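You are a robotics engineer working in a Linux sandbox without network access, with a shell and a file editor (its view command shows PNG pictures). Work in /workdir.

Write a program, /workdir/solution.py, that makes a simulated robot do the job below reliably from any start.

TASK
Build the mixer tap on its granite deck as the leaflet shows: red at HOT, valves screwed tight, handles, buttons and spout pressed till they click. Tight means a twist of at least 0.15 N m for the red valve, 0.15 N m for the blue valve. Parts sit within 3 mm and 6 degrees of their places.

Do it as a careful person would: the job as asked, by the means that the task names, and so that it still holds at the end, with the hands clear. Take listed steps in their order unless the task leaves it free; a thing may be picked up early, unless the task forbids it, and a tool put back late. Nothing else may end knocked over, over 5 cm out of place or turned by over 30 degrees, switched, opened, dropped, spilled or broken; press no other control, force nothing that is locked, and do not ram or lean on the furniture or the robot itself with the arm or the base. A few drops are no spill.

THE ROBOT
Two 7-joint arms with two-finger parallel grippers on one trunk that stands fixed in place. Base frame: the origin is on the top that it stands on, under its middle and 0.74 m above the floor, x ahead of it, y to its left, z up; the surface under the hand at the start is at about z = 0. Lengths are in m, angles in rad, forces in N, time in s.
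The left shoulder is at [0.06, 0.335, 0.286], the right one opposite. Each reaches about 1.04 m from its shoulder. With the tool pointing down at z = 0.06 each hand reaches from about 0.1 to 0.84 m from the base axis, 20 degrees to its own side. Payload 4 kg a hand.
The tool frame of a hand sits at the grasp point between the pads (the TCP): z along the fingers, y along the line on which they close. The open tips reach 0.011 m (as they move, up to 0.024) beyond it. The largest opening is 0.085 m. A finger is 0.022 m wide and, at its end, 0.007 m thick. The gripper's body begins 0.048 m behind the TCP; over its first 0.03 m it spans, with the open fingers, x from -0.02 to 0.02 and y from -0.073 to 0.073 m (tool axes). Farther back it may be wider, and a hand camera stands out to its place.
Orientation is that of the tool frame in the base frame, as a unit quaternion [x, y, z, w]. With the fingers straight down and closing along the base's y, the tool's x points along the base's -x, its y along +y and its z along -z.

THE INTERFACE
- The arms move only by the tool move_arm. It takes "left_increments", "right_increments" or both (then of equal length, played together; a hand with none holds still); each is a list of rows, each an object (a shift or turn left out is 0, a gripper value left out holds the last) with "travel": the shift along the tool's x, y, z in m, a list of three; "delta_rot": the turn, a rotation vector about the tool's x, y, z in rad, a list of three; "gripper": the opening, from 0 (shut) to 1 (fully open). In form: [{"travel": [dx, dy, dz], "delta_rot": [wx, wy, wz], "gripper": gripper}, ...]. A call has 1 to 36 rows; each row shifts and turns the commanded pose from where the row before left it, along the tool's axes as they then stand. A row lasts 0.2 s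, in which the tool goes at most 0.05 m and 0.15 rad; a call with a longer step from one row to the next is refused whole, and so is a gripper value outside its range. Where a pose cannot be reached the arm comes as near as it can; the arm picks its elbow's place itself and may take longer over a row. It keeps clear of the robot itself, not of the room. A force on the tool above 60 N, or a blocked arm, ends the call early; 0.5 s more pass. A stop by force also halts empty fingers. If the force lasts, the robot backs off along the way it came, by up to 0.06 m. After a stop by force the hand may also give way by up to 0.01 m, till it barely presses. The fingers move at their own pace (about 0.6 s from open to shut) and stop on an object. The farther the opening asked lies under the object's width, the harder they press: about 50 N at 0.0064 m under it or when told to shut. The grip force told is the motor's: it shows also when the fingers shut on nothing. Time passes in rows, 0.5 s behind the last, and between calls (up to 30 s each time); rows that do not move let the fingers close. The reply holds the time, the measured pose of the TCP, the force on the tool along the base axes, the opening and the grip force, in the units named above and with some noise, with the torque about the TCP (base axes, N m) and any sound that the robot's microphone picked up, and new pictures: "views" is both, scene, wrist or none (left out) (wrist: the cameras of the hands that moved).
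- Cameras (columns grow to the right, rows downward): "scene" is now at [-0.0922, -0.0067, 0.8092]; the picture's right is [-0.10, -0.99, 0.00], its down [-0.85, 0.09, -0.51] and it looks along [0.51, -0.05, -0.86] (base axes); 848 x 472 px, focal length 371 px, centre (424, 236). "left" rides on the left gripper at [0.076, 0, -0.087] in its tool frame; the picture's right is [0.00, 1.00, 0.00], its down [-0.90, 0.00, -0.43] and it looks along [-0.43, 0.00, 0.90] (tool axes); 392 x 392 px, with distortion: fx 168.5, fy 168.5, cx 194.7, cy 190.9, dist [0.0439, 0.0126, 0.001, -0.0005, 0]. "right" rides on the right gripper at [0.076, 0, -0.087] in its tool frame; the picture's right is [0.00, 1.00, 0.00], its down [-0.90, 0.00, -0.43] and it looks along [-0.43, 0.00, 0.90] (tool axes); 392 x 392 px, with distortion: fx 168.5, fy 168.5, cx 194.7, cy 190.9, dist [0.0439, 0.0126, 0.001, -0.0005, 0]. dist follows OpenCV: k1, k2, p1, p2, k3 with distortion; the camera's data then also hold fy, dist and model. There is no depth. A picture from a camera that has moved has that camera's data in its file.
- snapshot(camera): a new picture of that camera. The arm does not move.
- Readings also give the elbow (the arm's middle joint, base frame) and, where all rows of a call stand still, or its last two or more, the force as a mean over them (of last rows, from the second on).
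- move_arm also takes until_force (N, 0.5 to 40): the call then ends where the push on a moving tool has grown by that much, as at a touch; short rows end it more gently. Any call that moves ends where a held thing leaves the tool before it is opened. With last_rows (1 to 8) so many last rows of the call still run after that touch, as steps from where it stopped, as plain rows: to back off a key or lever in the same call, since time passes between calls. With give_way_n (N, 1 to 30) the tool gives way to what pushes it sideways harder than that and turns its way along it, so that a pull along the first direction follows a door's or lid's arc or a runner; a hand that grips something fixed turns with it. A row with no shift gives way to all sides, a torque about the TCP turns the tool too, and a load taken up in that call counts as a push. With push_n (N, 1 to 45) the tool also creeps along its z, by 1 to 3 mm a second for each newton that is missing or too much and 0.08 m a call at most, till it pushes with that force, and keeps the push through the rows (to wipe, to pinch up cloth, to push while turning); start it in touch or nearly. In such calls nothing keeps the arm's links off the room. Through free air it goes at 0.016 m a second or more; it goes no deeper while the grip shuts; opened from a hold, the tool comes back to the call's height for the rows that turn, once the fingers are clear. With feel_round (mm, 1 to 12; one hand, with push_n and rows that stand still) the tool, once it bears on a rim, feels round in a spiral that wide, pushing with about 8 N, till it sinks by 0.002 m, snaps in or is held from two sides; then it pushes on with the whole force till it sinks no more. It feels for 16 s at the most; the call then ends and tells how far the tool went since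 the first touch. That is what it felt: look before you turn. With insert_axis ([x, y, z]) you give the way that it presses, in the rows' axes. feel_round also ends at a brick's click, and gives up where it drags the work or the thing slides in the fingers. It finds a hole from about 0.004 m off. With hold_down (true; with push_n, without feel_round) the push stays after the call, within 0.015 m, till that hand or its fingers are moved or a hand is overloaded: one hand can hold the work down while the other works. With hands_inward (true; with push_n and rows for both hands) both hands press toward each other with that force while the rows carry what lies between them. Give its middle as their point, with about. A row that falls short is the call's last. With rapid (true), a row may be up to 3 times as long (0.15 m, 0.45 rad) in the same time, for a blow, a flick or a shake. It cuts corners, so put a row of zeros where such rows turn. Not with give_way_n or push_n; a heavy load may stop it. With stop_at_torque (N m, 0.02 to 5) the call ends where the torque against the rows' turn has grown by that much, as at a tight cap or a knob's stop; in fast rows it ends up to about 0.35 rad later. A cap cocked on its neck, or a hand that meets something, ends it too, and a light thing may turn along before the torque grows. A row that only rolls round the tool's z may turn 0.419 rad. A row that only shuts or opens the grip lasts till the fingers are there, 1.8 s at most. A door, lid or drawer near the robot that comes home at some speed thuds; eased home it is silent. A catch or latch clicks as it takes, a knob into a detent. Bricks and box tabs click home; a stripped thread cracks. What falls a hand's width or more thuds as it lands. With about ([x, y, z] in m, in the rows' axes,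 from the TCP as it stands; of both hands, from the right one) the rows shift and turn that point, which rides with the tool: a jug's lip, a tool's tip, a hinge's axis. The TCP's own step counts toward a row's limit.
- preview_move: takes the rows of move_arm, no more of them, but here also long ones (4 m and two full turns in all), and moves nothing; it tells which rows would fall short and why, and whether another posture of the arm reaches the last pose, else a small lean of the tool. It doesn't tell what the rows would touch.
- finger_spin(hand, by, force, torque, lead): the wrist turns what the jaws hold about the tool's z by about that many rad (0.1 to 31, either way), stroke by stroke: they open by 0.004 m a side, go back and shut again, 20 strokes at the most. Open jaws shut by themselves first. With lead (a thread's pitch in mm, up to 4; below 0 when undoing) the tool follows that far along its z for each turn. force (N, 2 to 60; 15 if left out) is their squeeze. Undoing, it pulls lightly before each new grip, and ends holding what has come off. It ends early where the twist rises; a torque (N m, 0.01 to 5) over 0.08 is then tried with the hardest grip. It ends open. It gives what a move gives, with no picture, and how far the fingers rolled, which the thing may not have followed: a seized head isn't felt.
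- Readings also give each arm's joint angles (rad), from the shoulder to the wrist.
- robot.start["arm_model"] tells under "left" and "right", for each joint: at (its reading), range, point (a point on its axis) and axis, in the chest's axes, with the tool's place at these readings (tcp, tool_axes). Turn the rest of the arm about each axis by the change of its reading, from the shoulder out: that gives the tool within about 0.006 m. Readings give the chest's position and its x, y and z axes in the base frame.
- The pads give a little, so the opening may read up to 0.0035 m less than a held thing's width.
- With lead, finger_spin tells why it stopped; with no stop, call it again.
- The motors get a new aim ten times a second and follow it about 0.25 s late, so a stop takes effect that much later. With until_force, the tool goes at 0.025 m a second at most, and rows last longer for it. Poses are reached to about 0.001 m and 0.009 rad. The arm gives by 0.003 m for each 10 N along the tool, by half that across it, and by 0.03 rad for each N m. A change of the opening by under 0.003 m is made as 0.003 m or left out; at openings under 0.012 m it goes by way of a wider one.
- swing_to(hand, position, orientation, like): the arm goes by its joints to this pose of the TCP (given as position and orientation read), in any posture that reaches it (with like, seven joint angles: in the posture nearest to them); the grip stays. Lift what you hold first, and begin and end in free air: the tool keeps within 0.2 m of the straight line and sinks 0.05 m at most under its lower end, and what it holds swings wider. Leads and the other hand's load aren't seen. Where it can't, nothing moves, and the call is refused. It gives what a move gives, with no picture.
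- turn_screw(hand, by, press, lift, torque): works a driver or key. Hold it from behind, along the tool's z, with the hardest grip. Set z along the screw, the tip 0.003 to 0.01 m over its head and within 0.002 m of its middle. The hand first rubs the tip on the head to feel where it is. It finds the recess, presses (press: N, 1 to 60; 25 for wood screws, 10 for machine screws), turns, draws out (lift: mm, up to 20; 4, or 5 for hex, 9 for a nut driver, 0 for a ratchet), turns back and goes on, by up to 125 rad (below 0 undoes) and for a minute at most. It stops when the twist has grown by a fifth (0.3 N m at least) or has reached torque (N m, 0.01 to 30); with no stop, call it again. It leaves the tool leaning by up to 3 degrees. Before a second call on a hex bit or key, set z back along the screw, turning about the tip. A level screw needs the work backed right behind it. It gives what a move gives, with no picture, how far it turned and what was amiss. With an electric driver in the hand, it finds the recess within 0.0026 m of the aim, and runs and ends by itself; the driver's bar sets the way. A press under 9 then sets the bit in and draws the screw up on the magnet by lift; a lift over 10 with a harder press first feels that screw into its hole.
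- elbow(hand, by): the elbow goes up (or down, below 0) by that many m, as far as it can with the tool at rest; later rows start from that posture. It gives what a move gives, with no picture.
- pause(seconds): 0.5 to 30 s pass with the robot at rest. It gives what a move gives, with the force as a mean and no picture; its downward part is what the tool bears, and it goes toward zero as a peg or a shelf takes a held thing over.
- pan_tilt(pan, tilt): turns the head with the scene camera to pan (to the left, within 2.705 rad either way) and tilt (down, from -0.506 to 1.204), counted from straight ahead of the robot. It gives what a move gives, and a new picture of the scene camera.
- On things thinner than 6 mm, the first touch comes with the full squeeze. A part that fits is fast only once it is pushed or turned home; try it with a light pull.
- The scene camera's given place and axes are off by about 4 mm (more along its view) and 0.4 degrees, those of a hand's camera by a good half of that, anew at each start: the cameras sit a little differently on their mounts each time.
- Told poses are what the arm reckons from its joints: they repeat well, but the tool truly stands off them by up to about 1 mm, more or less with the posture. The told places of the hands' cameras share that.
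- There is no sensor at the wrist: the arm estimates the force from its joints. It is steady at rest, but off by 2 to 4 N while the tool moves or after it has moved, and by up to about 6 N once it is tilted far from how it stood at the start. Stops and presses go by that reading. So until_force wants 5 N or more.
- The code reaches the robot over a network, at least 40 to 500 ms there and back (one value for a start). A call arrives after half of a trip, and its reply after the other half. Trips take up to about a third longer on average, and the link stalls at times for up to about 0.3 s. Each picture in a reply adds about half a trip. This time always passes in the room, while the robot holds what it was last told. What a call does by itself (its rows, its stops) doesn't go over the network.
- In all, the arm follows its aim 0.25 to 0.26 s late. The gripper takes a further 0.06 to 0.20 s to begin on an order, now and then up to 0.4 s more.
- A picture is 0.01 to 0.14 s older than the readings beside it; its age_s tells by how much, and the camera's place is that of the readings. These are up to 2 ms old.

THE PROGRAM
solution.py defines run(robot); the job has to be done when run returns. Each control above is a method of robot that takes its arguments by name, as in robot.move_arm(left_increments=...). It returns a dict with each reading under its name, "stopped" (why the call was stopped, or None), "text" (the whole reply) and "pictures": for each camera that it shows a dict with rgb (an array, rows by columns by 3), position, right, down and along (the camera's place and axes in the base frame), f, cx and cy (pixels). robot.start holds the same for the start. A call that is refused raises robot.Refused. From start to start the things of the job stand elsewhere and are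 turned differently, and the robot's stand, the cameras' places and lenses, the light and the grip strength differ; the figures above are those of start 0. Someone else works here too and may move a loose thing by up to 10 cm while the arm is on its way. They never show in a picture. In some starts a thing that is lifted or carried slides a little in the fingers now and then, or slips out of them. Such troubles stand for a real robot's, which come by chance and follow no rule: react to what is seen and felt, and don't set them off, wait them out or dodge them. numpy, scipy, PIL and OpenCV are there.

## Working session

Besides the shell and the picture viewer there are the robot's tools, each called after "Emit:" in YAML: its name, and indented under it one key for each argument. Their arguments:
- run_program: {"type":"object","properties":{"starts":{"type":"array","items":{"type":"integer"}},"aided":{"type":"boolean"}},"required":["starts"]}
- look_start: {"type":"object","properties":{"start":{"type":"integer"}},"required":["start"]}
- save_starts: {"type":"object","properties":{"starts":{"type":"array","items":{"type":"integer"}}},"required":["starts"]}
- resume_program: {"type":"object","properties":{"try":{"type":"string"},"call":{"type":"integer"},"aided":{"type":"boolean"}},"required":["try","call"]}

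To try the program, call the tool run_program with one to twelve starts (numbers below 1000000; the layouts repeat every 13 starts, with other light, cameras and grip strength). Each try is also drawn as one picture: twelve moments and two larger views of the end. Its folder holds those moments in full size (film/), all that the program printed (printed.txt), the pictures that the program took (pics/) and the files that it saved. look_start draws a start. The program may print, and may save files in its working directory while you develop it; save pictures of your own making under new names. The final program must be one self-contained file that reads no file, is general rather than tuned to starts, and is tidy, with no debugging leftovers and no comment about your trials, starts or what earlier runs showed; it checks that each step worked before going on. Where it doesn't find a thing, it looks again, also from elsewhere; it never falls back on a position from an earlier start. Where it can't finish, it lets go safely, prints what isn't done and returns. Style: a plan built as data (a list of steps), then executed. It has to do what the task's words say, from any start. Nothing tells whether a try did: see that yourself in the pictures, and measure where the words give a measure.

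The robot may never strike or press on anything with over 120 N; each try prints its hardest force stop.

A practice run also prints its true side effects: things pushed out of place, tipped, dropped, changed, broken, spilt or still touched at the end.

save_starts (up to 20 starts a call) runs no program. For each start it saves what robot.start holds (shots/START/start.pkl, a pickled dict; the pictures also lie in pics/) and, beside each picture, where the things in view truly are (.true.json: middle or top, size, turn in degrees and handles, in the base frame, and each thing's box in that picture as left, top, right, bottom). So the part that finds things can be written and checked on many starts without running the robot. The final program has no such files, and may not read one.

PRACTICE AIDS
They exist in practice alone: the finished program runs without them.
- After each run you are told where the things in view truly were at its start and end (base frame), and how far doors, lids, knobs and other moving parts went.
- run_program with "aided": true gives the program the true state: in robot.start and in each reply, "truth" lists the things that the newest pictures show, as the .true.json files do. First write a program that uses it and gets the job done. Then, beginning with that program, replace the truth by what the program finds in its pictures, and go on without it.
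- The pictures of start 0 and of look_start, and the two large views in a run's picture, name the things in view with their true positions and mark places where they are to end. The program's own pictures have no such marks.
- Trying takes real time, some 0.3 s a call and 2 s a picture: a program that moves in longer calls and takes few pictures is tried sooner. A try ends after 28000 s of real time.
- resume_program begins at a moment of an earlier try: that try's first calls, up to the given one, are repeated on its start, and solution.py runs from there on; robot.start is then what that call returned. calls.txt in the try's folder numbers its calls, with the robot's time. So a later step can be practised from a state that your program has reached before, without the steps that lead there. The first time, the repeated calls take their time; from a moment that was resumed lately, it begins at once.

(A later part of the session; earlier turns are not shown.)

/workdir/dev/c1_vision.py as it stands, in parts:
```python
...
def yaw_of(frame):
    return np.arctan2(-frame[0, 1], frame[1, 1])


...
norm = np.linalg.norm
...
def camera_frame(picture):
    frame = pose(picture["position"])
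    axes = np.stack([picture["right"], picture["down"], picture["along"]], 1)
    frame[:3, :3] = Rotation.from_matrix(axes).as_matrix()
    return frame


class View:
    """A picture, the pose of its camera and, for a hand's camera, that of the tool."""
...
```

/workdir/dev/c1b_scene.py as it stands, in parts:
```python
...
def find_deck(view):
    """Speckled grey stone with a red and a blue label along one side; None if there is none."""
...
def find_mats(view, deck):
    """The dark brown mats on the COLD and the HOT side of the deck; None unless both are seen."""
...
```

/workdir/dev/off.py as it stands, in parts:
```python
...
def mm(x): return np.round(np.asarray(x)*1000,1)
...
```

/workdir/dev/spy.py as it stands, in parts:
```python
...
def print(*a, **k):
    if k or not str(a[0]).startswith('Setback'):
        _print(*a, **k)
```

Emit:
run_program:
  starts: [116,117,118,119,120,121]

```text
start 116: the program ran to its end; ended at 1009 s after 445 calls; force stops 0; side effects: none; picture: runs/052_start116/film.png
truly, at the start (base frame, m): granite tap deck middle [0.427, -0.119, 0.062], turned 126.0 degrees; cover plate middle [0.721, -0.336, 0.022], turned -131.0 degrees; flat rosette middle [0.696, -0.165, 0.014], turned 139.0 degrees; bell shroud middle [0.373, 0.136, 0.024], turned 135.0 degrees; spline sleeve middle [0.325, 0.184, 0.017], turned 135.0 degrees; flat rosette middle [0.647, -0.221, 0.014], turned 139.0 degrees; bell shroud middle [0.323, 0.087, 0.024], turned 135.0 degrees; spline sleeve middle [0.282, 0.142, 0.017], turned 135.0 degrees; tall spout collar middle [0.601, -0.29, 0.024], turned 139.0 degrees; spout bush middle [0.581, -0.366, 0.014], turned 139.0 degrees; red valve middle [0.698, -0.263, 0.04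], turned 139.0 degrees; cross handle middle [0.264, 0.04, 0.026], turned 135.0 degrees; red button middle [0.237, 0.189, 0.018], turned 135.0 degrees; blue valve middle [0.744, -0.21, 0.04], turned 139.0 degrees; cross handle middle [0.207, -0.016, 0.026], turned 135.0 degrees; blue button middle [0.277, 0.229, 0.018], turned 135.0 degrees
truly, at the end (base frame, m): granite tap deck middle [0.427, -0.119, 0.062], turned 126.0 degrees; cover plate middle [0.427, -0.119, 0.078], turned 126.0 degrees; flat rosette middle [0.481, -0.191, 0.088], turned 94.0 degrees; bell shroud middle [0.481, -0.191, 0.108], turned 62.0 degrees; flat rosette middle [0.374, -0.046, 0.088], turned -146.0 degrees; bell shroud middle [0.374, -0.047, 0.108], turned -176.0 degrees; tall spout collar middle [0.428, -0.119, 0.098], turned 104.0 degrees; spout bush middle [0.427, -0.12, 0.118], turned 124.0 degrees; cross handle middle [0.481, -0.191, 0.14], turned 36.0 degrees; red button middle [0.481, -0.191, 0.159], turned 36.0 degrees; cross handle middle [0.374, -0.046, 0.14], turned 126.0 degrees; blue button middle [0.374, -0.046, 0.159], turned 156.0 degrees; swan neck spout middle [0.461, -0.094, 0.184], turned 126.0 degrees; mixer tap leaflet middle [0.328, -0.352, 0.133], turned 136.0 degrees
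Setback at collar (middle): it is not where it was.
The tap is built.

start 117: the program ran to its end; ended at 966 s after 459 calls; force stops 0; side effects: none; picture: runs/052_start117/film.png
truly, at the start (base frame, m): granite tap deck middle [0.437, -0.135, 0.062], turned 124.0 degrees; cover plate middle [0.725, -0.352, 0.022], turned -139.0 degrees; flat rosette middle [0.723, -0.18, 0.014], turned 131.0 degrees; bell shroud middle [0.368, 0.144, 0.024], turned 133.0 degrees; spline sleeve middle [0.322, 0.193, 0.017], turned 133.0 degrees; flat rosette middle [0.667, -0.229, 0.014], turned 131.0 degrees; bell shroud middle [0.317, 0.096, 0.024], turned 133.0 degrees; spline sleeve middle [0.278, 0.152, 0.017], turned 133.0 degrees; tall spout collar middle [0.612, -0.291, 0.024], turned 131.0 degrees; spout bush middle [0.582, -0.363, 0.014], turned 131.0 degrees; red valve middle [0.712, -0.277, 0.04], turned 131.0 degrees; cross handle middle [0.257, 0.05, 0.026], turned 133.0 degrees; red button middle [0.234, 0.199, 0.018], turned 133.0 degrees; blue valve middle [0.765, -0.231, 0.04], turned 131.0 degrees; cross handle middle [0.199, -0.005, 0.026], turned 133.0 degrees; blue button middle [0.275, 0.239, 0.018], turned 133.0 degrees
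truly, at the end (base frame, m): granite tap deck middle [0.436, -0.135, 0.062], turned 125.0 degrees; cover plate middle [0.437, -0.135, 0.078], turned 125.0 degrees; flat rosette middle [0.488, -0.209, 0.088], turned 94.0 degrees; bell shroud middle [0.488, -0.209, 0.108], turned 37.0 degrees; flat rosette middle [0.385, -0.062, 0.088], turned -146.0 degrees; bell shroud middle [0.385, -0.061, 0.108], turned 157.0 degrees; tall spout collar middle [0.436, -0.135, 0.098], turned 94.0 degrees; spout bush middle [0.436, -0.135, 0.118], turned 124.0 degrees; cross handle middle [0.488, -0.209, 0.14], turned 35.0 degrees; red button middle [0.488, -0.209, 0.159], turned 36.0 degrees; cross handle middle [0.385, -0.061, 0.14], turned 125.0 degrees; blue button middle [0.385, -0.061, 0.159], turned 156.0 degrees; swan neck spout middle [0.471, -0.111, 0.184], turned 125.0 degrees; mixer tap leaflet middle [0.334, -0.363, 0.133], turned 133.0 degrees
Setback at blue valve (cold): it slipped out of the fingers.
The tap is built.

start 118: the program ran to its end; ended at 1426 s after 616 calls; force stops 0; side effects: none; picture: runs/052_start118/film.png
truly, at the start (base frame, m): granite tap deck middle [0.441, -0.174, 0.062], turned 134.0 degrees; cover plate middle [0.712, -0.401, 0.022], turned -126.0 degrees; flat rosette middle [0.673, -0.233, 0.014], turned 144.0 degrees; bell shroud middle [0.374, 0.062, 0.024], turned 133.0 degrees; spline sleeve middle [0.327, 0.112, 0.017], turned 133.0 degrees; flat rosette middle [0.628, -0.294, 0.014], turned 144.0 degrees; bell shroud middle [0.323, 0.014, 0.024], turned 133.0 degrees; spline sleeve middle [0.283, 0.071, 0.017], turned 133.0 degrees; tall spout collar middle [0.589, -0.366, 0.024], turned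 144.0 degrees; spout bush middle [0.575, -0.443, 0.014], turned 144.0 degrees; red valve middle [0.683, -0.33, 0.04], turned 144.0 degrees; cross handle middle [0.263, -0.031, 0.026], turned 133.0 degrees; red button middle [0.239, 0.118, 0.018], turned 133.0 degrees; blue valve middle [0.725, -0.274, 0.04], turned 144.0 degrees; cross handle middle [0.205, -0.087, 0.026], turned 133.0 degrees; blue button middle [0.28, 0.157, 0.018], turned 133.0 degrees
truly, at the end (base frame, m): granite tap deck middle [0.441, -0.174, 0.062], turned 134.0 degrees; cover plate middle [0.441, -0.173, 0.078], turned 134.0 degrees; flat rosette middle [0.504, -0.237, 0.088], turned 74.0 degrees; bell shroud middle [0.504, -0.238, 0.108], turned 56.0 degrees; flat rosette middle [0.378, -0.109, 0.088], turned 134.0 degrees; bell shroud middle [0.378, -0.109, 0.108], turned 46.0 degrees; tall spout collar middle [0.441, -0.174, 0.098], turned 104.0 degrees; spout bush middle [0.441, -0.174, 0.118], turned 104.0 degrees; cross handle middle [0.504, -0.238, 0.14], turned 44.0 degrees; red button middle [0.504, -0.238, 0.159], turned 15.0 degrees; cross handle middle [0.378, -0.109, 0.14], turned 44.0 degrees; blue button middle [0.378, -0.109, 0.159], turned -63.0 degrees; swan neck spout middle [0.472, -0.144, 0.184], turned 134.0 degrees; mixer tap leaflet middle [0.318, -0.466, 0.133], turned 136.0 degrees
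Setback at red valve (hot): it slipped in the fingers.
Setback at blue button (cold): it slipped out of the fingers.
Setback at blue button (cold): the fingers did not close on it as they should.
The tap is built.

start 119: the program ran to its end; ended at 1017 s after 466 calls; force stops 0; side effects: none; picture: runs/052_start119/film.png
truly, at the start (base frame, m): granite tap deck middle [0.459, 0.005, 0.062], turned 69.0 degrees; cover plate middle [0.445, -0.397, 0.022], turned 173.0 degrees; flat rosette middle [0.572, -0.28, 0.014], turned 83.0 degrees; bell shroud middle [0.565, 0.217, 0.024], turned 90.0 degrees; spline sleeve middle [0.565, 0.285, 0.017], turned 90.0 degrees; flat rosette middle [0.498, -0.271, 0.014], turned 83.0 degrees; bell shroud middle [0.495, 0.217, 0.024], turned 90.0 degrees; spline sleeve middle [0.505, 0.285, 0.017], turned 90.0 degrees; tall spout collar middle [0.415, -0.272, 0.024], turned 83.0 degrees; spout bush middle [0.341, -0.298, 0.014], turned 83.0 degrees; red valve middle [0.493, -0.337, 0.04], turned 83.0 degrees; cross handle middle [0.42, 0.225, 0.026], turned 90.0 degrees; red button middle [0.505, 0.35, 0.018], turned 90.0 degrees; blue valve middle [0.562, -0.346, 0.04], turned 83.0 degrees; cross handle middle [0.34, 0.225, 0.026], turned 90.0 degrees; blue button middle [0.562, 0.35, 0.018], turned 90.0 degrees
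truly, at the end (base frame, m): granite tap deck middle [0.456, 0.004, 0.062], turned 70.0 degrees; cover plate middle [0.456, 0.004, 0.078], turned -110.0 degrees; flat rosette middle [0.425, -0.081, 0.088], turned 159.0 degrees; bell shroud middle [0.426, -0.08, 0.108], turned -21.0 degrees; flat rosette middle [0.488, 0.089, 0.088], turned 158.0 degrees; bell shroud middle [0.488, 0.089, 0.108], turned -20.0 degrees; tall spout collar middle [0.456, 0.003, 0.098], turned 128.0 degrees; cross handle middle [0.425, -0.08, 0.14], turned 70.0 degrees; red button middle [0.425, -0.08, 0.159], turned -20.0 degrees; cross handle middle [0.487, 0.089, 0.14], turned 69.0 degrees; blue button middle [0.487, 0.089, 0.159], turned 11.0 degrees; swan neck spout middle [0.496, -0.01, 0.184], turned 70.0 degrees; valve board middle [0.453, -0.332, 0.012], turned 83.0 degrees
Setback at red valve (hot): it slipped in the fingers.
The tap is built.

start 120: the program ran to its end; ended at 1032 s after 450 calls; force stops 0; side effects: none; picture: runs/052_start120/film.png
truly, at the start (base frame, m): granite tap deck middle [0.454, -0.142, 0.062], turned 125.0 degrees; cover plate middle [0.74, -0.372, 0.022], turned -138.0 degrees; flat rosette middle [0.737, -0.2, 0.014], turned 132.0 degrees; bell shroud middle [0.395, 0.12, 0.024], turned 131.0 degrees; spline sleeve middle [0.35, 0.171, 0.017], turned 131.0 degrees; flat rosette middle [0.681, -0.25, 0.014], turned 132.0 degrees; bell shroud middle [0.342, 0.073, 0.024], turned 131.0 degrees; spline sleeve middle [0.305, 0.131, 0.017], turned 131.0 degrees; tall spout collar middle [0.627, -0.312, 0.024], turned 132.0 degrees; spout bush middle [0.598, -0.385, 0.014], turned 132.0 degrees; red valve middle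 [0.727, -0.297, 0.04], turned 132.0 degrees; cross handle middle [0.28, 0.03, 0.026], turned 131.0 degrees; red button middle [0.262, 0.18, 0.018], turned 131.0 degrees; blue valve middle [0.779, -0.251, 0.04], turned 132.0 degrees; cross handle middle [0.22, -0.023, 0.026], turned 131.0 degrees; blue button middle [0.305, 0.218, 0.018], turned 131.0 degrees
truly, at the end (base frame, m): granite tap deck middle [0.454, -0.142, 0.062], turned 125.0 degrees; cover plate middle [0.454, -0.143, 0.078], turned 125.0 degrees; flat rosette middle [0.505, -0.217, 0.088], turned 94.0 degrees; bell shroud middle [0.505, -0.216, 0.108], turned 41.0 degrees; flat rosette middle [0.402, -0.068, 0.088], turned -146.0 degrees; bell shroud middle [0.402, -0.068, 0.108], turned -176.0 degrees; tall spout collar middle [0.454, -0.142, 0.098], turned 94.0 degrees; spout bush middle [0.454, -0.142, 0.118], turned 124.0 degrees; cross handle middle [0.505, -0.216, 0.14], turned 35.0 degrees; red button middle [0.505, -0.216, 0.159], turned 33.0 degrees; cross handle middle [0.402, -0.069, 0.14], turned 125.0 degrees; blue button middle [0.402, -0.069, 0.159], turned 154.0 degrees; swan neck spout middle [0.488, -0.118, 0.184], turned 125.0 degrees; mixer tap leaflet middle [0.267, -0.297, 0.133], turned 132.0 degrees
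Setback at shroud (hot): it is not where it was.
The tap is built.

start 121: the simulator could not run this start; take another
```

View /workdir/runs/052_start118/film.png

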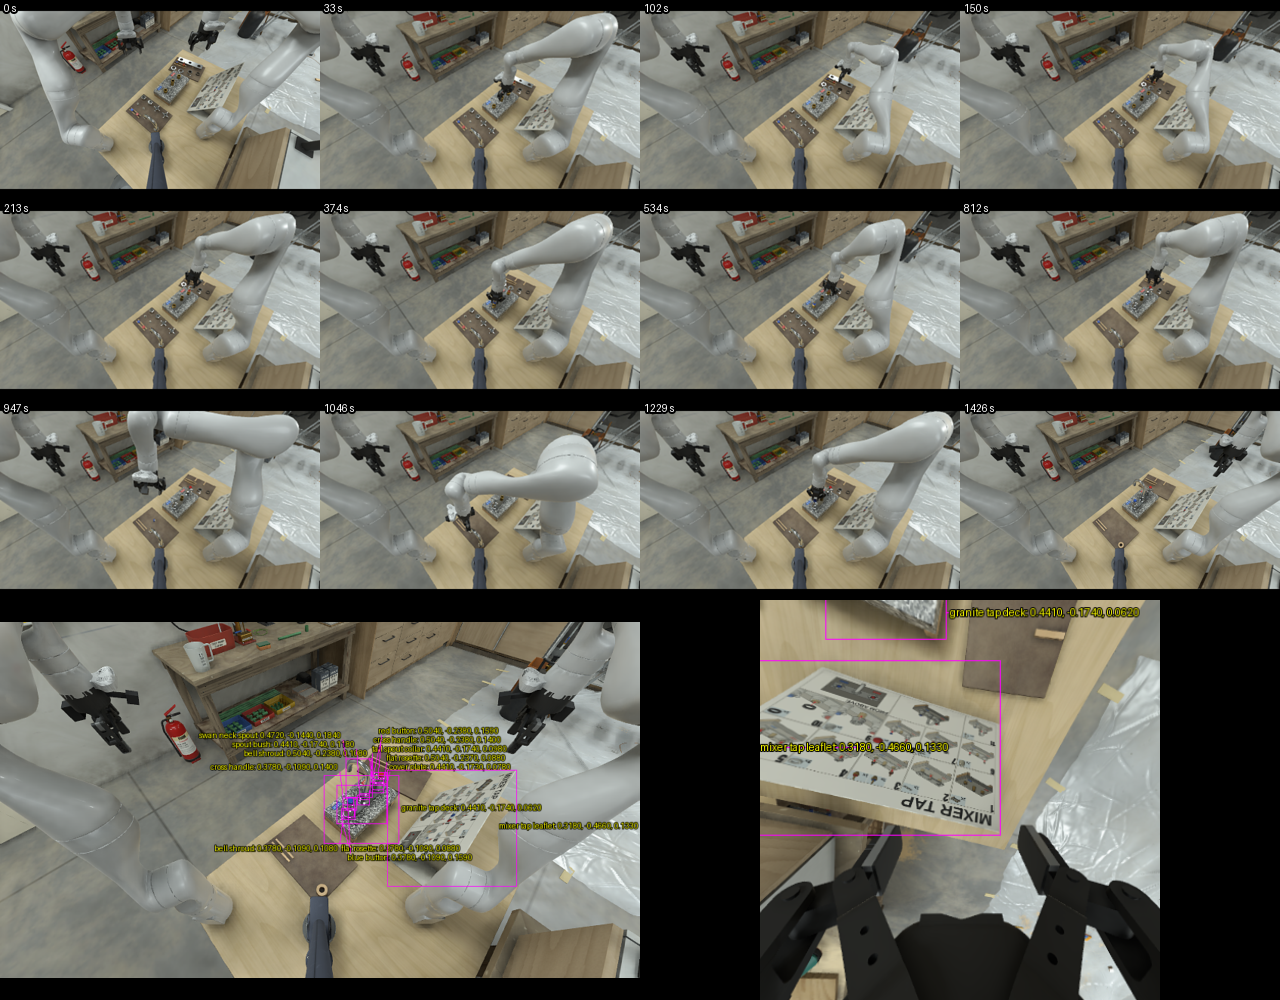

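```bash
cd /workdir; cmp solution.py dev/final_052.py && echo same
```

```text
same
```

Emit:
run_program:
  starts: [122,123,124,125,126,127,128]

```text
start 122: the program ran to its end; ended at 900 s after 432 calls; force stops 0; side effects: none; picture: runs/053_start122/film.png
truly, at the start (base frame, m): granite tap deck middle [0.475, 0.1, 0.062], turned 97.0 degrees; cover plate middle [0.478, -0.293, 0.022], turned -174.0 degrees; flat rosette middle [0.576, -0.151, 0.014], turned 96.0 degrees; bell shroud middle [0.565, 0.317, 0.024], turned 90.0 degrees; spline sleeve middle [0.565, 0.385, 0.017], turned 90.0 degrees; flat rosette middle [0.501, -0.159, 0.014], turned 96.0 degrees; bell shroud middle [0.495, 0.317, 0.024], turned 90.0 degrees; spline sleeve middle [0.505, 0.385, 0.017], turned 90.0 degrees; tall spout collar middle [0.421, -0.179, 0.024], turned 96.0 degrees; spout bush middle [0.355, -0.221, 0.014], turned 96.0 degrees; red valve middle [0.511, -0.224, 0.04], turned 96.0 degrees; cross handle middle [0.42, 0.325, 0.026], turned 90.0 degrees; red button middle [0.505, 0.45, 0.018], turned 90.0 degrees; blue valve middle [0.581, -0.217, 0.04], turned 96.0 degrees; cross handle middle [0.34, 0.325, 0.026], turned 90.0 degrees; blue button middle [0.562, 0.45, 0.018], turned 90.0 degrees
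truly, at the end (base frame, m): granite tap deck middle [0.475, 0.1, 0.062], turned 97.0 degrees; cover plate middle [0.475, 0.099, 0.078], turned -83.0 degrees; flat rosette middle [0.486, 0.011, 0.088], turned -173.0 degrees; bell shroud middle [0.486, 0.01, 0.108], turned 7.0 degrees; flat rosette middle [0.464, 0.189, 0.088], turned 160.0 degrees; bell shroud middle [0.465, 0.189, 0.108], turned 34.0 degrees; tall spout collar middle [0.475, 0.1, 0.098], turned 67.0 degrees; spout bush middle [0.474, 0.101, 0.118], turned 67.0 degrees; cross handle middle [0.486, 0.01, 0.14], turned 97.0 degrees; red button middle [0.486, 0.01, 0.159], turned 7.0 degrees; cross handle middle [0.464, 0.189, 0.14], turned 96.0 degrees; blue button middle [0.464, 0.189, 0.159], turned 7.0 degrees; swan neck spout middle [0.517, 0.105, 0.184], turned 97.0 degrees; handle board middle [0.45, 0.385, 0.016], turned 90.0 degrees
The tap is built.

start 123: the program ran to its end; ended at 920 s after 446 calls; force stops 0; side effects: none; picture: runs/053_start123/film.png
truly, at the start (base frame, m): granite tap deck middle [0.377, -0.071, 0.062], turned 128.0 degrees; cover plate middle [0.653, -0.28, 0.022], turned -133.0 degrees; flat rosette middle [0.633, -0.109, 0.014], turned 137.0 degrees; bell shroud middle [0.333, 0.176, 0.024], turned 124.0 degrees; spline sleeve middle [0.295, 0.232, 0.017], turned 124.0 degrees; flat rosette middle [0.582, -0.164, 0.014], turned 137.0 degrees; bell shroud middle [0.275, 0.136, 0.024], turned 124.0 degrees; spline sleeve middle [0.245, 0.198, 0.017], turned 124.0 degrees; tall spout collar middle [0.534, -0.231, 0.024], turned 137.0 degrees; spout bush middle [0.512, -0.307, 0.014], turned 137.0 degrees; red valve middle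 [0.632, -0.206, 0.04], turned 137.0 degrees; cross handle middle [0.208, 0.101, 0.026], turned 124.0 degrees; red button middle [0.209, 0.252, 0.018], turned 124.0 degrees; blue valve middle [0.68, -0.155, 0.04], turned 137.0 degrees; cross handle middle [0.142, 0.056, 0.026], turned 124.0 degrees; blue button middle [0.256, 0.284, 0.018], turned 124.0 degrees
truly, at the end (base frame, m): granite tap deck middle [0.377, -0.071, 0.062], turned 128.0 degrees; cover plate middle [0.378, -0.07, 0.078], turned -52.0 degrees; flat rosette middle [0.433, -0.141, 0.088], turned 94.0 degrees; bell shroud middle [0.433, -0.142, 0.108], turned 36.0 degrees; flat rosette middle [0.321, 0.001, 0.088], turned -142.0 degrees; bell shroud middle [0.322, 0.001, 0.108], turned 156.0 degrees; tall spout collar middle [0.378, -0.071, 0.098], turned -142.0 degrees; spout bush middle [0.377, -0.071, 0.118], turned -143.0 degrees; cross handle middle [0.433, -0.141, 0.14], turned 39.0 degrees; red button middle [0.433, -0.141, 0.159], turned 35.0 degrees; cross handle middle [0.322, 0.0, 0.14], turned 129.0 degrees; blue button middle [0.322, 0.0, 0.159], turned 156.0 degrees; swan neck spout middle [0.411, -0.044, 0.184], turned 128.0 degrees
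Setback at red valve (hot): it slipped in the fingers.
The tap is built.

start 124: the program ran to its end; ended at 868 s after 420 calls; force stops 0; side effects: none; picture: runs/053_start124/film.png
truly, at the start (base frame, m): granite tap deck middle [0.504, 0.089, 0.062], turned 103.0 degrees; cover plate middle [0.458, -0.279, 0.022], turned -176.0 degrees; flat rosette middle [0.561, -0.141, 0.014], turned 94.0 degrees; bell shroud middle [0.557, 0.326, 0.024], turned 89.0 degrees; spline sleeve middle [0.559, 0.394, 0.017], turned 89.0 degrees; flat rosette middle [0.486, -0.146, 0.014], turned 94.0 degrees; bell shroud middle [0.487, 0.327, 0.024], turned 89.0 degrees; spline sleeve middle [0.499, 0.395, 0.017], turned 89.0 degrees; tall spout collar middle [0.405, -0.162, 0.024], turned 94.0 degrees; spout bush middle [0.337, -0.201, 0.014], turned 94.0 degrees; red valve middle [0.493, -0.212, 0.04], turned 94.0 degrees; cross handle middle [0.413, 0.336, 0.026], turned 89.0 degrees; red button middle [0.5, 0.46, 0.018], turned 89.0 degrees; blue valve middle [0.563, -0.207, 0.04], turned 94.0 degrees; cross handle middle [0.333, 0.338, 0.026], turned 89.0 degrees; blue button middle [0.557, 0.459, 0.018], turned 89.0 degrees
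truly, at the end (base frame, m): granite tap deck middle [0.504, 0.089, 0.062], turned 103.0 degrees; cover plate middle [0.504, 0.09, 0.078], turned -77.0 degrees; flat rosette middle [0.525, 0.003, 0.088], turned 164.0 degrees; bell shroud middle [0.525, 0.001, 0.108], turned 12.0 degrees; flat rosette middle [0.484, 0.178, 0.088], turned 163.0 degrees; bell shroud middle [0.484, 0.177, 0.108], turned 13.0 degrees; tall spout collar middle [0.505, 0.089, 0.098], turned 74.0 degrees; spout bush middle [0.505, 0.09, 0.118], turned 74.0 degrees; cross handle middle [0.525, 0.002, 0.14], turned 14.0 degrees; red button middle [0.525, 0.002, 0.159], turned -18.0 degrees; cross handle middle [0.484, 0.177, 0.14], turned 13.0 degrees; blue button middle [0.484, 0.177, 0.159], turned 13.0 degrees; swan neck spout middle [0.545, 0.099, 0.184], turned 103.0 degrees; handle board middle [0.444, 0.397, 0.016], turned 89.0 degrees
The tap is built.

start 125: the program ran to its end; ended at 979 s after 446 calls; force stops 0; side effects: none; picture: runs/053_start125/film.png
truly, at the start (base frame, m): granite tap deck middle [0.487, -0.025, 0.062], turned 85.0 degrees; cover plate middle [0.421, -0.403, 0.022], turned -178.0 degrees; flat rosette middle [0.528, -0.268, 0.014], turned 92.0 degrees; bell shroud middle [0.565, 0.216, 0.024], turned 92.0 degrees; spline sleeve middle [0.563, 0.284, 0.017], turned 92.0 degrees; flat rosette middle [0.453, -0.27, 0.014], turned 92.0 degrees; bell shroud middle [0.495, 0.214, 0.024], turned 92.0 degrees; spline sleeve middle [0.503, 0.282, 0.017], turned 92.0 degrees; tall spout collar middle [0.372, -0.285, 0.024], turned 92.0 degrees; spout bush middle [0.303, -0.322, 0.014], turned 92.0 degrees; red valve middle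 [0.459, -0.336, 0.04], turned 92.0 degrees; cross handle middle [0.42, 0.219, 0.026], turned 92.0 degrees; red button middle [0.501, 0.347, 0.018], turned 92.0 degrees; blue valve middle [0.529, -0.334, 0.04], turned 92.0 degrees; cross handle middle [0.34, 0.216, 0.026], turned 92.0 degrees; blue button middle [0.558, 0.349, 0.018], turned 92.0 degrees
truly, at the end (base frame, m): granite tap deck middle [0.487, -0.025, 0.062], turned 85.0 degrees; cover plate middle [0.487, -0.025, 0.078], turned -95.0 degrees; flat rosette middle [0.479, -0.115, 0.088], turned 177.0 degrees; bell shroud middle [0.479, -0.115, 0.108], turned -3.0 degrees; flat rosette middle [0.495, 0.065, 0.088], turned 177.0 degrees; bell shroud middle [0.495, 0.064, 0.108], turned -3.0 degrees; tall spout collar middle [0.488, -0.024, 0.098], turned 57.0 degrees; cross handle middle [0.48, -0.115, 0.14], turned 86.0 degrees; red button middle [0.48, -0.115, 0.159], turned -2.0 degrees; cross handle middle [0.495, 0.065, 0.14], turned 85.0 degrees; blue button middle [0.495, 0.065, 0.159], turned -3.0 degrees; swan neck spout middle [0.529, -0.028, 0.184], turned 86.0 degrees; valve board middle [0.419, -0.338, 0.012], turned 92.0 degrees
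Setback at blue valve (cold): it is not where it was.
The tap is built.

start 126: the program ran to its end; ended at 1006 s after 556 calls; force stops 0; side effects: none; picture: runs/053_start126/film.png
truly, at the start (base frame, m): granite tap deck middle [0.452, -0.141, 0.062], turned 128.0 degrees; cover plate middle [0.722, -0.363, 0.022], turned -133.0 degrees; flat rosette middle [0.701, -0.192, 0.014], turned 137.0 degrees; bell shroud middle [0.387, 0.129, 0.024], turned 135.0 degrees; spline sleeve middle [0.339, 0.177, 0.017], turned 135.0 degrees; flat rosette middle [0.651, -0.247, 0.014], turned 137.0 degrees; bell shroud middle [0.338, 0.079, 0.024], turned 135.0 degrees; spline sleeve middle [0.297, 0.134, 0.017], turned 135.0 degrees; tall spout collar middle [0.603, -0.315, 0.024], turned 137.0 degrees; spout bush middle [0.582, -0.39, 0.014], turned 137.0 degrees; red valve middle [0.701, -0.289, 0.04], turned 137.0 degrees; cross handle middle [0.279, 0.032, 0.026], turned 135.0 degrees; red button middle [0.251, 0.18, 0.018], turned 135.0 degrees; blue valve middle [0.749, -0.238, 0.04], turned 137.0 degrees; cross handle middle [0.223, -0.025, 0.026], turned 135.0 degrees; blue button middle [0.291, 0.221, 0.018], turned 135.0 degrees
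truly, at the end (base frame, m): granite tap deck middle [0.452, -0.141, 0.062], turned 128.0 degrees; cover plate middle [0.452, -0.141, 0.078], turned 128.0 degrees; flat rosette middle [0.508, -0.213, 0.088], turned 78.0 degrees; bell shroud middle [0.508, -0.212, 0.108], turned 37.0 degrees; flat rosette middle [0.397, -0.07, 0.088], turned -143.0 degrees; bell shroud middle [0.397, -0.07, 0.108], turned -172.0 degrees; tall spout collar middle [0.452, -0.141, 0.098], turned 127.0 degrees; spout bush middle [0.453, -0.141, 0.118], turned 127.0 degrees; cross handle middle [0.507, -0.212, 0.14], turned 37.0 degrees; red button middle [0.507, -0.212, 0.159], turned 5.0 degrees; cross handle middle [0.397, -0.07, 0.14], turned 127.0 degrees; blue button middle [0.397, -0.07, 0.159], turned 156.0 degrees; swan neck spout middle [0.486, -0.115, 0.184], turned 128.0 degrees; mixer tap leaflet middle [0.261, -0.291, 0.133], turned 133.0 degrees
Setback at rosette (hot): it slipped out of the fingers.
The tap is built.

start 127: the program ran to its end; ended at 514 s after 286 calls; force stops 0; side effects: none; picture: runs/053_start127/film.png
truly, at the start (base frame, m): granite tap deck middle [0.475, 0.042, 0.062], turned 93.0 degrees; cover plate middle [0.505, -0.333, 0.022], turned 176.0 degrees; flat rosette middle [0.626, -0.211, 0.014], turned 86.0 degrees; bell shroud middle [0.614, 0.273, 0.024], turned 89.0 degrees; spline sleeve middle [0.616, 0.341, 0.017], turned 89.0 degrees; flat rosette middle [0.551, -0.205, 0.014], turned 86.0 degrees; bell shroud middle [0.544, 0.274, 0.024], turned 89.0 degrees; spline sleeve middle [0.556, 0.342, 0.017], turned 89.0 degrees; tall spout collar middle [0.469, -0.21, 0.024], turned 86.0 degrees;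 spout bush middle [0.396, -0.239, 0.014], turned 86.0 degrees; red valve middle [0.549, -0.271, 0.04], turned 86.0 degrees; cross handle middle [0.469, 0.284, 0.026], turned 89.0 degrees; red button middle [0.558, 0.407, 0.018], turned 89.0 degrees; blue valve middle [0.619, -0.276, 0.04], turned 86.0 degrees; cross handle middle [0.39, 0.286, 0.026], turned 89.0 degrees; blue button middle [0.615, 0.406, 0.018], turned 89.0 degrees
truly, at the end (base frame, m): granite tap deck middle [0.475, 0.042, 0.062], turned 93.0 degrees; cover plate middle [0.505, -0.333, 0.022], turned 176.0 degrees; flat rosette middle [0.626, -0.211, 0.014], turned 86.0 degrees; bell shroud middle [0.614, 0.273, 0.024], turned 89.0 degrees; spline sleeve middle [0.616, 0.341, 0.017], turned 89.0 degrees; flat rosette middle [0.551, -0.205, 0.014], turned 86.0 degrees; bell shroud middle [0.544, 0.274, 0.024], turned 89.0 degrees; spline sleeve middle [0.556, 0.342, 0.017], turned 89.0 degrees; tall spout collar middle [0.469, -0.21, 0.024], turned 86.0 degrees; spout bush middle [0.396, -0.239, 0.014], turned 86.0 degrees; red valve middle [0.549, -0.271, 0.04], turned 86.0 degrees; cross handle middle [0.469, 0.284, 0.026], turned 89.0 degrees; red button middle [0.558, 0.407, 0.018], turned 89.0 degrees; blue valve middle [0.619, -0.276, 0.04], turned 86.0 degrees; cross handle middle [0.39, 0.286, 0.026], turned 89.0 degrees; blue button middle [0.615, 0.406, 0.018], turned 89.0 degrees
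Setback at finding the deck and the parts: the arm can't get to where it has to look from.
Setback at finding the deck and the parts: the arm can't get to where it has to look from.
Setback at finding the deck and the parts: the arm can't get to where it has to look from.
Setback at finding the deck and the parts: the arm can't get to where it has to look from.
Setback at finding the deck and the parts: the arm can't get to where it has to look from.
Setback at finding the deck and the parts: the arm can't get to where it has to look from.
Setback at finding the deck and the parts: the arm can't get to where it has to look from.
Setback at finding the deck and the parts: the arm can't get to where it has to look from.
Setback at finding the deck and the parts: the arm can't get to where it has to look from.
Setback at finding the deck and the parts: the arm can't get to where it has to look from.
Setback at finding the deck and the parts: the arm can't get to where it has to look from.
Setback at finding the deck and the parts: the arm can't get to where it has to look from.
Setback at finding the deck and the parts: the arm can't get to where it has to look from.
Setback at finding the deck and the parts: the arm can't get to where it has to look from.
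Stopped at finding the deck and the parts, after 14 tries.
Not done: cover plate (middle), red valve (hot), blue valve (cold), rosette (hot), rosette (cold), shroud (hot), shroud (cold), sleeve (hot), sleeve (cold), cross handle (hot), cross handle (cold), red button (hot), blue button (cold), collar (middle), bush (middle), spout (middle)

start 128: the program ran to its end; ended at 978 s after 440 calls; force stops 0; side effects: none; picture: runs/053_start128/film.png
truly, at the start (base frame, m): granite tap deck middle [0.484, -0.128, 0.062], turned 128.0 degrees; cover plate middle [0.692, -0.405, 0.022], turned -137.0 degrees; flat rosette middle [0.684, -0.232, 0.014], turned 133.0 degrees; bell shroud middle [0.387, 0.058, 0.024], turned 135.0 degrees; spline sleeve middle [0.339, 0.106, 0.017], turned 135.0 degrees; flat rosette middle [0.629, -0.284, 0.014], turned 133.0 degrees; bell shroud middle [0.338, 0.009, 0.024], turned 135.0 degrees; spline sleeve middle [0.297, 0.064, 0.017], turned 135.0 degrees; tall spout collar middle [0.577, -0.348, 0.024], turned 133.0 degrees; spout bush middle [0.551, -0.422, 0.014], turned 133.0 degrees; red valve middle [0.677, -0.33, 0.04], turned 133.0 degrees; cross handle middle [0.279, -0.039, 0.026], turned 135.0 degrees; red button middle [0.251, 0.11, 0.018], turned 135.0 degrees; blue valve middle [0.728, -0.282, 0.04], turned 133.0 degrees; cross handle middle [0.223, -0.095, 0.026], turned 135.0 degrees; blue button middle [0.291, 0.15, 0.018], turned 135.0 degrees
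truly, at the end (base frame, m): granite tap deck middle [0.483, -0.128, 0.062], turned 127.0 degrees; cover plate middle [0.484, -0.129, 0.078], turned 128.0 degrees; flat rosette middle [0.538, -0.2, 0.088], turned 69.0 degrees; bell shroud middle [0.538, -0.2, 0.108], turned -22.0 degrees; flat rosette middle [0.43, -0.057, 0.088], turned 129.0 degrees; bell shroud middle [0.429, -0.057, 0.108], turned 128.0 degrees; tall spout collar middle [0.484, -0.127, 0.098], turned 99.0 degrees; spout bush middle [0.484, -0.128, 0.118], turned 129.0 degrees; cross handle middle [0.538, -0.2, 0.14], turned 38.0 degrees; red button middle [0.538, -0.2, 0.159], turned 7.0 degrees; cross handle middle [0.429, -0.057, 0.14], turned 38.0 degrees; blue button middle [0.429, -0.057, 0.159], turned 37.0 degrees; swan neck spout middle [0.517, -0.102, 0.184], turned 128.0 degrees; mixer tap leaflet middle [0.318, -0.464, 0.133], turned 135.0 degrees
The tap is built.
```

```bash
cd /workdir; head -70 runs/053_start127/calls.txt | awk '{printf "%s %s %s | ", $1,$2,$4} END{print ""}'; ls runs/053_start127/pics | head -60 | tr '\n' ' '; cat dev/c1b_scene.py
```

```text
1 1.1 move_arm | 2 8.6 swing_to | 3 9.6 move_arm | 4 13.8 swing_to | 5 15.1 pan_tilt | 6 20.5 preview_move | 7 24.1 move_arm | 8 24.6 preview_move | 9 26.4 move_arm | 10 26.8 preview_move | 11 29.0 move_arm | 12 29.5 preview_move | 13 31.3 move_arm | 14 31.7 preview_move | 15 34.3 move_arm | 16 34.8 preview_move | 17 37.3 move_arm | 18 37.8 preview_move | 19 40.4 move_arm | 20 40.8 preview_move | 21 43.0 move_arm | 22 43.5 preview_move | 23 45.4 move_arm | 24 45.8 preview_move | 25 47.8 move_arm | 26 54.4 preview_move | 27 57.4 move_arm | 28 57.9 preview_move | 29 59.7 move_arm | 30 60.2 preview_move | 31 61.8 move_arm |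 32 73.4 preview_move | 33 73.7 preview_move | 34 74.0 preview_move | 35 74.3 preview_move | 36 74.6 preview_move | 37 75.0 preview_move | 38 76.7 move_arm | 39 78.7 swing_to | 40 79.7 move_arm | 41 80.7 swing_to | 42 81.7 move_arm | 43 82.7 swing_to | 44 84.0 pan_tilt | 45 89.9 preview_move | 46 92.7 move_arm | 47 93.1 preview_move | 48 94.9 move_arm | 49 95.3 preview_move | 50 96.9 move_arm | 51 108.6 preview_move | 52 108.9 preview_move | 53 109.2 preview_move | 54 109.5 preview_move | 55 109.9 preview_move | 56 110.2 preview_move | 57 111.8 move_arm | 58 113.5 swing_to | 59 114.5 move_arm | 60 115.5 swing_to | 61 116.4 move_arm | 62 117.4 swing_to | 63 118.7 pan_tilt | 64 124.1 preview_move | 65 126.8 move_arm | 66 127.3 preview_move | 67 129.3 move_arm | 68 129.7 preview_move | 69 131.3 move_arm | 70 142.4 preview_move | 
000_left.json 000_left.png 000_right.json 000_right.png 000_scene.json 000_scene.png 007_scene.json 007_scene.png 010_left.json 010_left.png 012_left.json 012_left.png 015_left.json 015_left.png 017_left.json 017_left.png 020_left.json 020_left.png 022_left.json 022_left.png 025_left.json 025_left.png 027_left.json 027_left.png 030_left.json 030_left.png 032_left.json 032_left.png 035_left.json 035_left.png 037_left.json 037_left.png 040_left.json 040_left.png 055_scene.json 055_scene.png 058_left.json 058_left.png 060_left.json 060_left.png 063_left.json 063_left.png 078_scene.json 078_scene.png 080_left.json 080_left.png 083_left.json 083_left.png 085_left.json 085_left.png 100_scene.json 100_scene.png 102_left.json 102_left.png 104_left.json 104_left.png 107_left.json 107_left.png 122_scene.json 122_scene.png 

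# ----------------------------------------------------------------------------------------------
# The deck and the mats in the head's picture
# ----------------------------------------------------------------------------------------------

BENCH = pose((0.45, 0, 0))
BENCH_HALF = (0.5, 0.75)
BENCH_STEP = 0.003
MAT_HALF = (0.15, 0.10)
ROOM_SHADE = np.float32([1.05, 1.02, 0.93])  # the mean colour of the room in white light


def from_above(view, z):
    points = grid(raised_to(BENCH, z), *BENCH_HALF, BENCH_STEP)
    colours, seen = view.sample(points)
    return points, np.maximum(colours, 0) * ROOM_SHADE * view.rgb.mean() / view.rgb.mean((0, 1)) + 5, seen


def box_mean(layer, yaw, middle, half):
    """For each place of a frame turned by `yaw`: the layer's mean over a box given in that frame."""
    size = norm(middle) + norm(half)
    local = grid(upright((0, 0, 0), -yaw), size, size, BENCH_STEP)[..., :2] - middle
    box = (abs(local) <= half).all(2).astype(np.float32)
    return cv2.filter2D(layer, -1, box / box.sum(), borderType=cv2.BORDER_CONSTANT)


def best_frame(points, yaws, scores):
    turn, row, column = np.unravel_index(np.argmax(scores), np.shape(scores))
    return upright(points[row, column], yaws[turn]), scores[turn][row, column]


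def find_deck(view):
    """Speckled grey stone with a red and a blue label along one side; None if there is none."""
    points, colours, seen = from_above(view, DECK_TOP)
    grey = colours.mean(2)
    shade = colours / grey[..., None]
    rough = blur(abs(np.log(grey) - blur(np.log(grey), 1.5)), 1.5)
    seen &= norm(points, axis=2) < 0.8
    stone = seen * ramp(rough, 0.03, 0.07) * ramp(blur(shade[..., 0] - shade[..., 2], 1.5), 0.35, 0.2)
    red, blue = seen * ramp(shade @ RED, 0.25, 0.6), seen * ramp(shade @ BLUE, 0.2, 0.5)
    yaws = np.radians(np.arange(0, 360, 3))
    scores = [box_mean(stone, yaw, (0, 0), DECK_HALF)
              * np.sqrt(np.maximum(box_mean(red, yaw, (0.066, SOCKETS["hot"]), (0.009, 0.022))
                                   * box_mean(blue, yaw, (0.066, SOCKETS["cold"]), (0.009, 0.022)), 0))
              for yaw in yaws]
    deck, score = best_frame(points, yaws, scores)
    note("deck score", round(float(score), 2))
    return deck if score > 0.12 else None


def find_mats(view, deck):
    """The dark brown mats on the COLD and the HOT side of the deck; None unless both are seen."""
    points, colours, seen = from_above(view, MAT_TOP)
    grey = colours.mean(2)
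    warm = (colours[..., 0] - colours[..., 2]) / grey
    local = carry(inverse(deck), points)
    near = seen & (abs(local[..., 0]) < 0.2) & (abs(local[..., 1]) < 0.45)
    wood = np.percentile(grey[near], 75)
    brown = seen * ramp(grey / wood, 0.9, 0.7) * ramp(blur(warm, 1) / np.percentile(warm[near], 75), 0.15, 0.4)
    yaws = yaw_of(deck) + np.radians(np.arange(-90, 90, 3))
    scores = np.array([box_mean(brown, yaw, (0, 0), MAT_HALF) - box_mean(brown, yaw, (0, 0), np.add(MAT_HALF, 0.03))
                       for yaw in yaws])
    sides = [(local[..., 1] * sign > 0.1) & (norm(local, axis=2) < 0.55) for sign in (1, -1)]
    found = [best_frame(points, yaws, scores * side) for side in sides]
    return [mat for mat, _ in found] if min(score for _, score in found) > 0.08 else None
```

View /workdir/runs/053_start127/film.png

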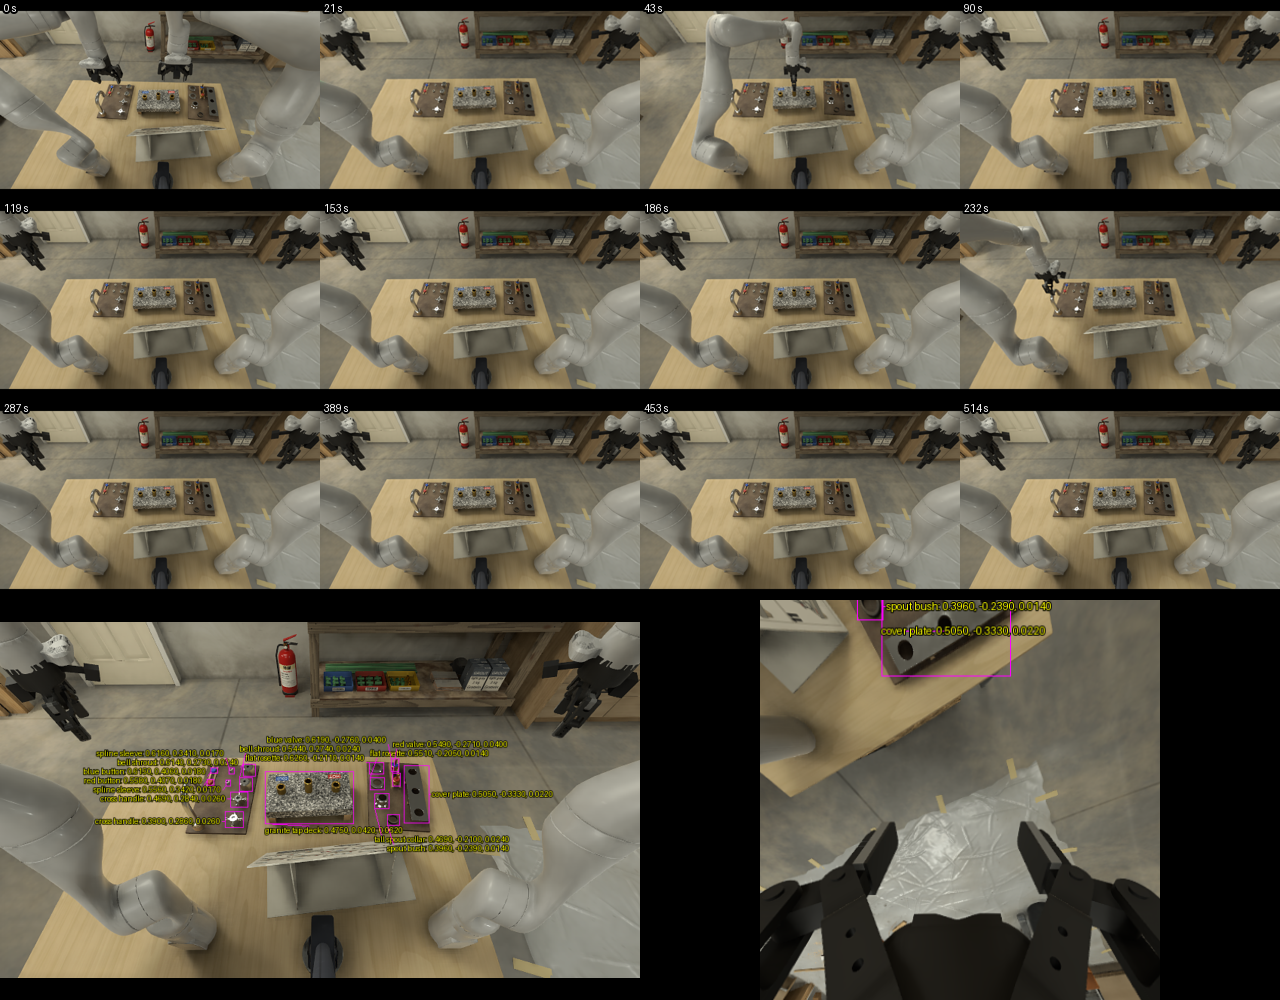

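```bash
cd /workdir/dev; cat > t_127.py <<'E'
from off import *
import json,glob
from PIL import Image
def load(f):
    p=json.load(open(f[:-4]+'.json')); p['rgb']=np.array(Image.open(f).convert('RGB')); return p
for f in sorted(glob.glob('/workdir/runs/053_start127/pics/*scene.png'))[1:5]:
    p=load(f); v=View(p,camera_frame(p))
    deck=find_deck(v); mats=find_mats(v,deck)
    print(f[-14:],mm(deck[:3,3]),round(np.degrees(yaw_of(deck))),[(mm(m[:3,3]),round(np.degrees(yaw_of(m)))) for m in mats])
for sh in ((0.06,0.335),(0.06,-0.335)):
    print([round(norm(m[:2,3]-sh),3) for m in mats+[deck]])
E
python3 t_127.py; cd ..; ls -d runs/*start{10,23,36,49,62,75,88,101,114} 2>/dev/null | tr '\n' ' '
```

```text
deck score 0.56
/007_scene.png [477.  39.  73.] 3 [(array([507., 342.,   9.]), 0), (array([  69., -186.,    9.]), -84)]
deck score 0.56
/055_scene.png [477.  39.  73.] 3 [(array([507., 342.,   9.]), 0), (array([  63., -186.,    9.]), -87)]
deck score 0.56
/078_scene.png [477.  39.  73.] 3 [(array([507., 342.,   9.]), 0), (array([  66., -186.,    9.]), -84)]
deck score 0.56
/100_scene.png [477.  39.  73.] 3 [(array([507., 342.,   9.]), 0), (array([  63., -186.,    9.]), -87)]
[np.float64(0.447), np.float64(0.521), np.float64(0.511)]
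[np.float64(0.811), np.float64(0.149), np.float64(0.56)]
runs/007_start10 runs/013_start10 runs/020_start10 runs/021_start10 runs/024_start23 runs/032_start62 runs/033_start75 runs/039_start88 runs/043_start101 runs/044_start114 runs/045_start114 
```

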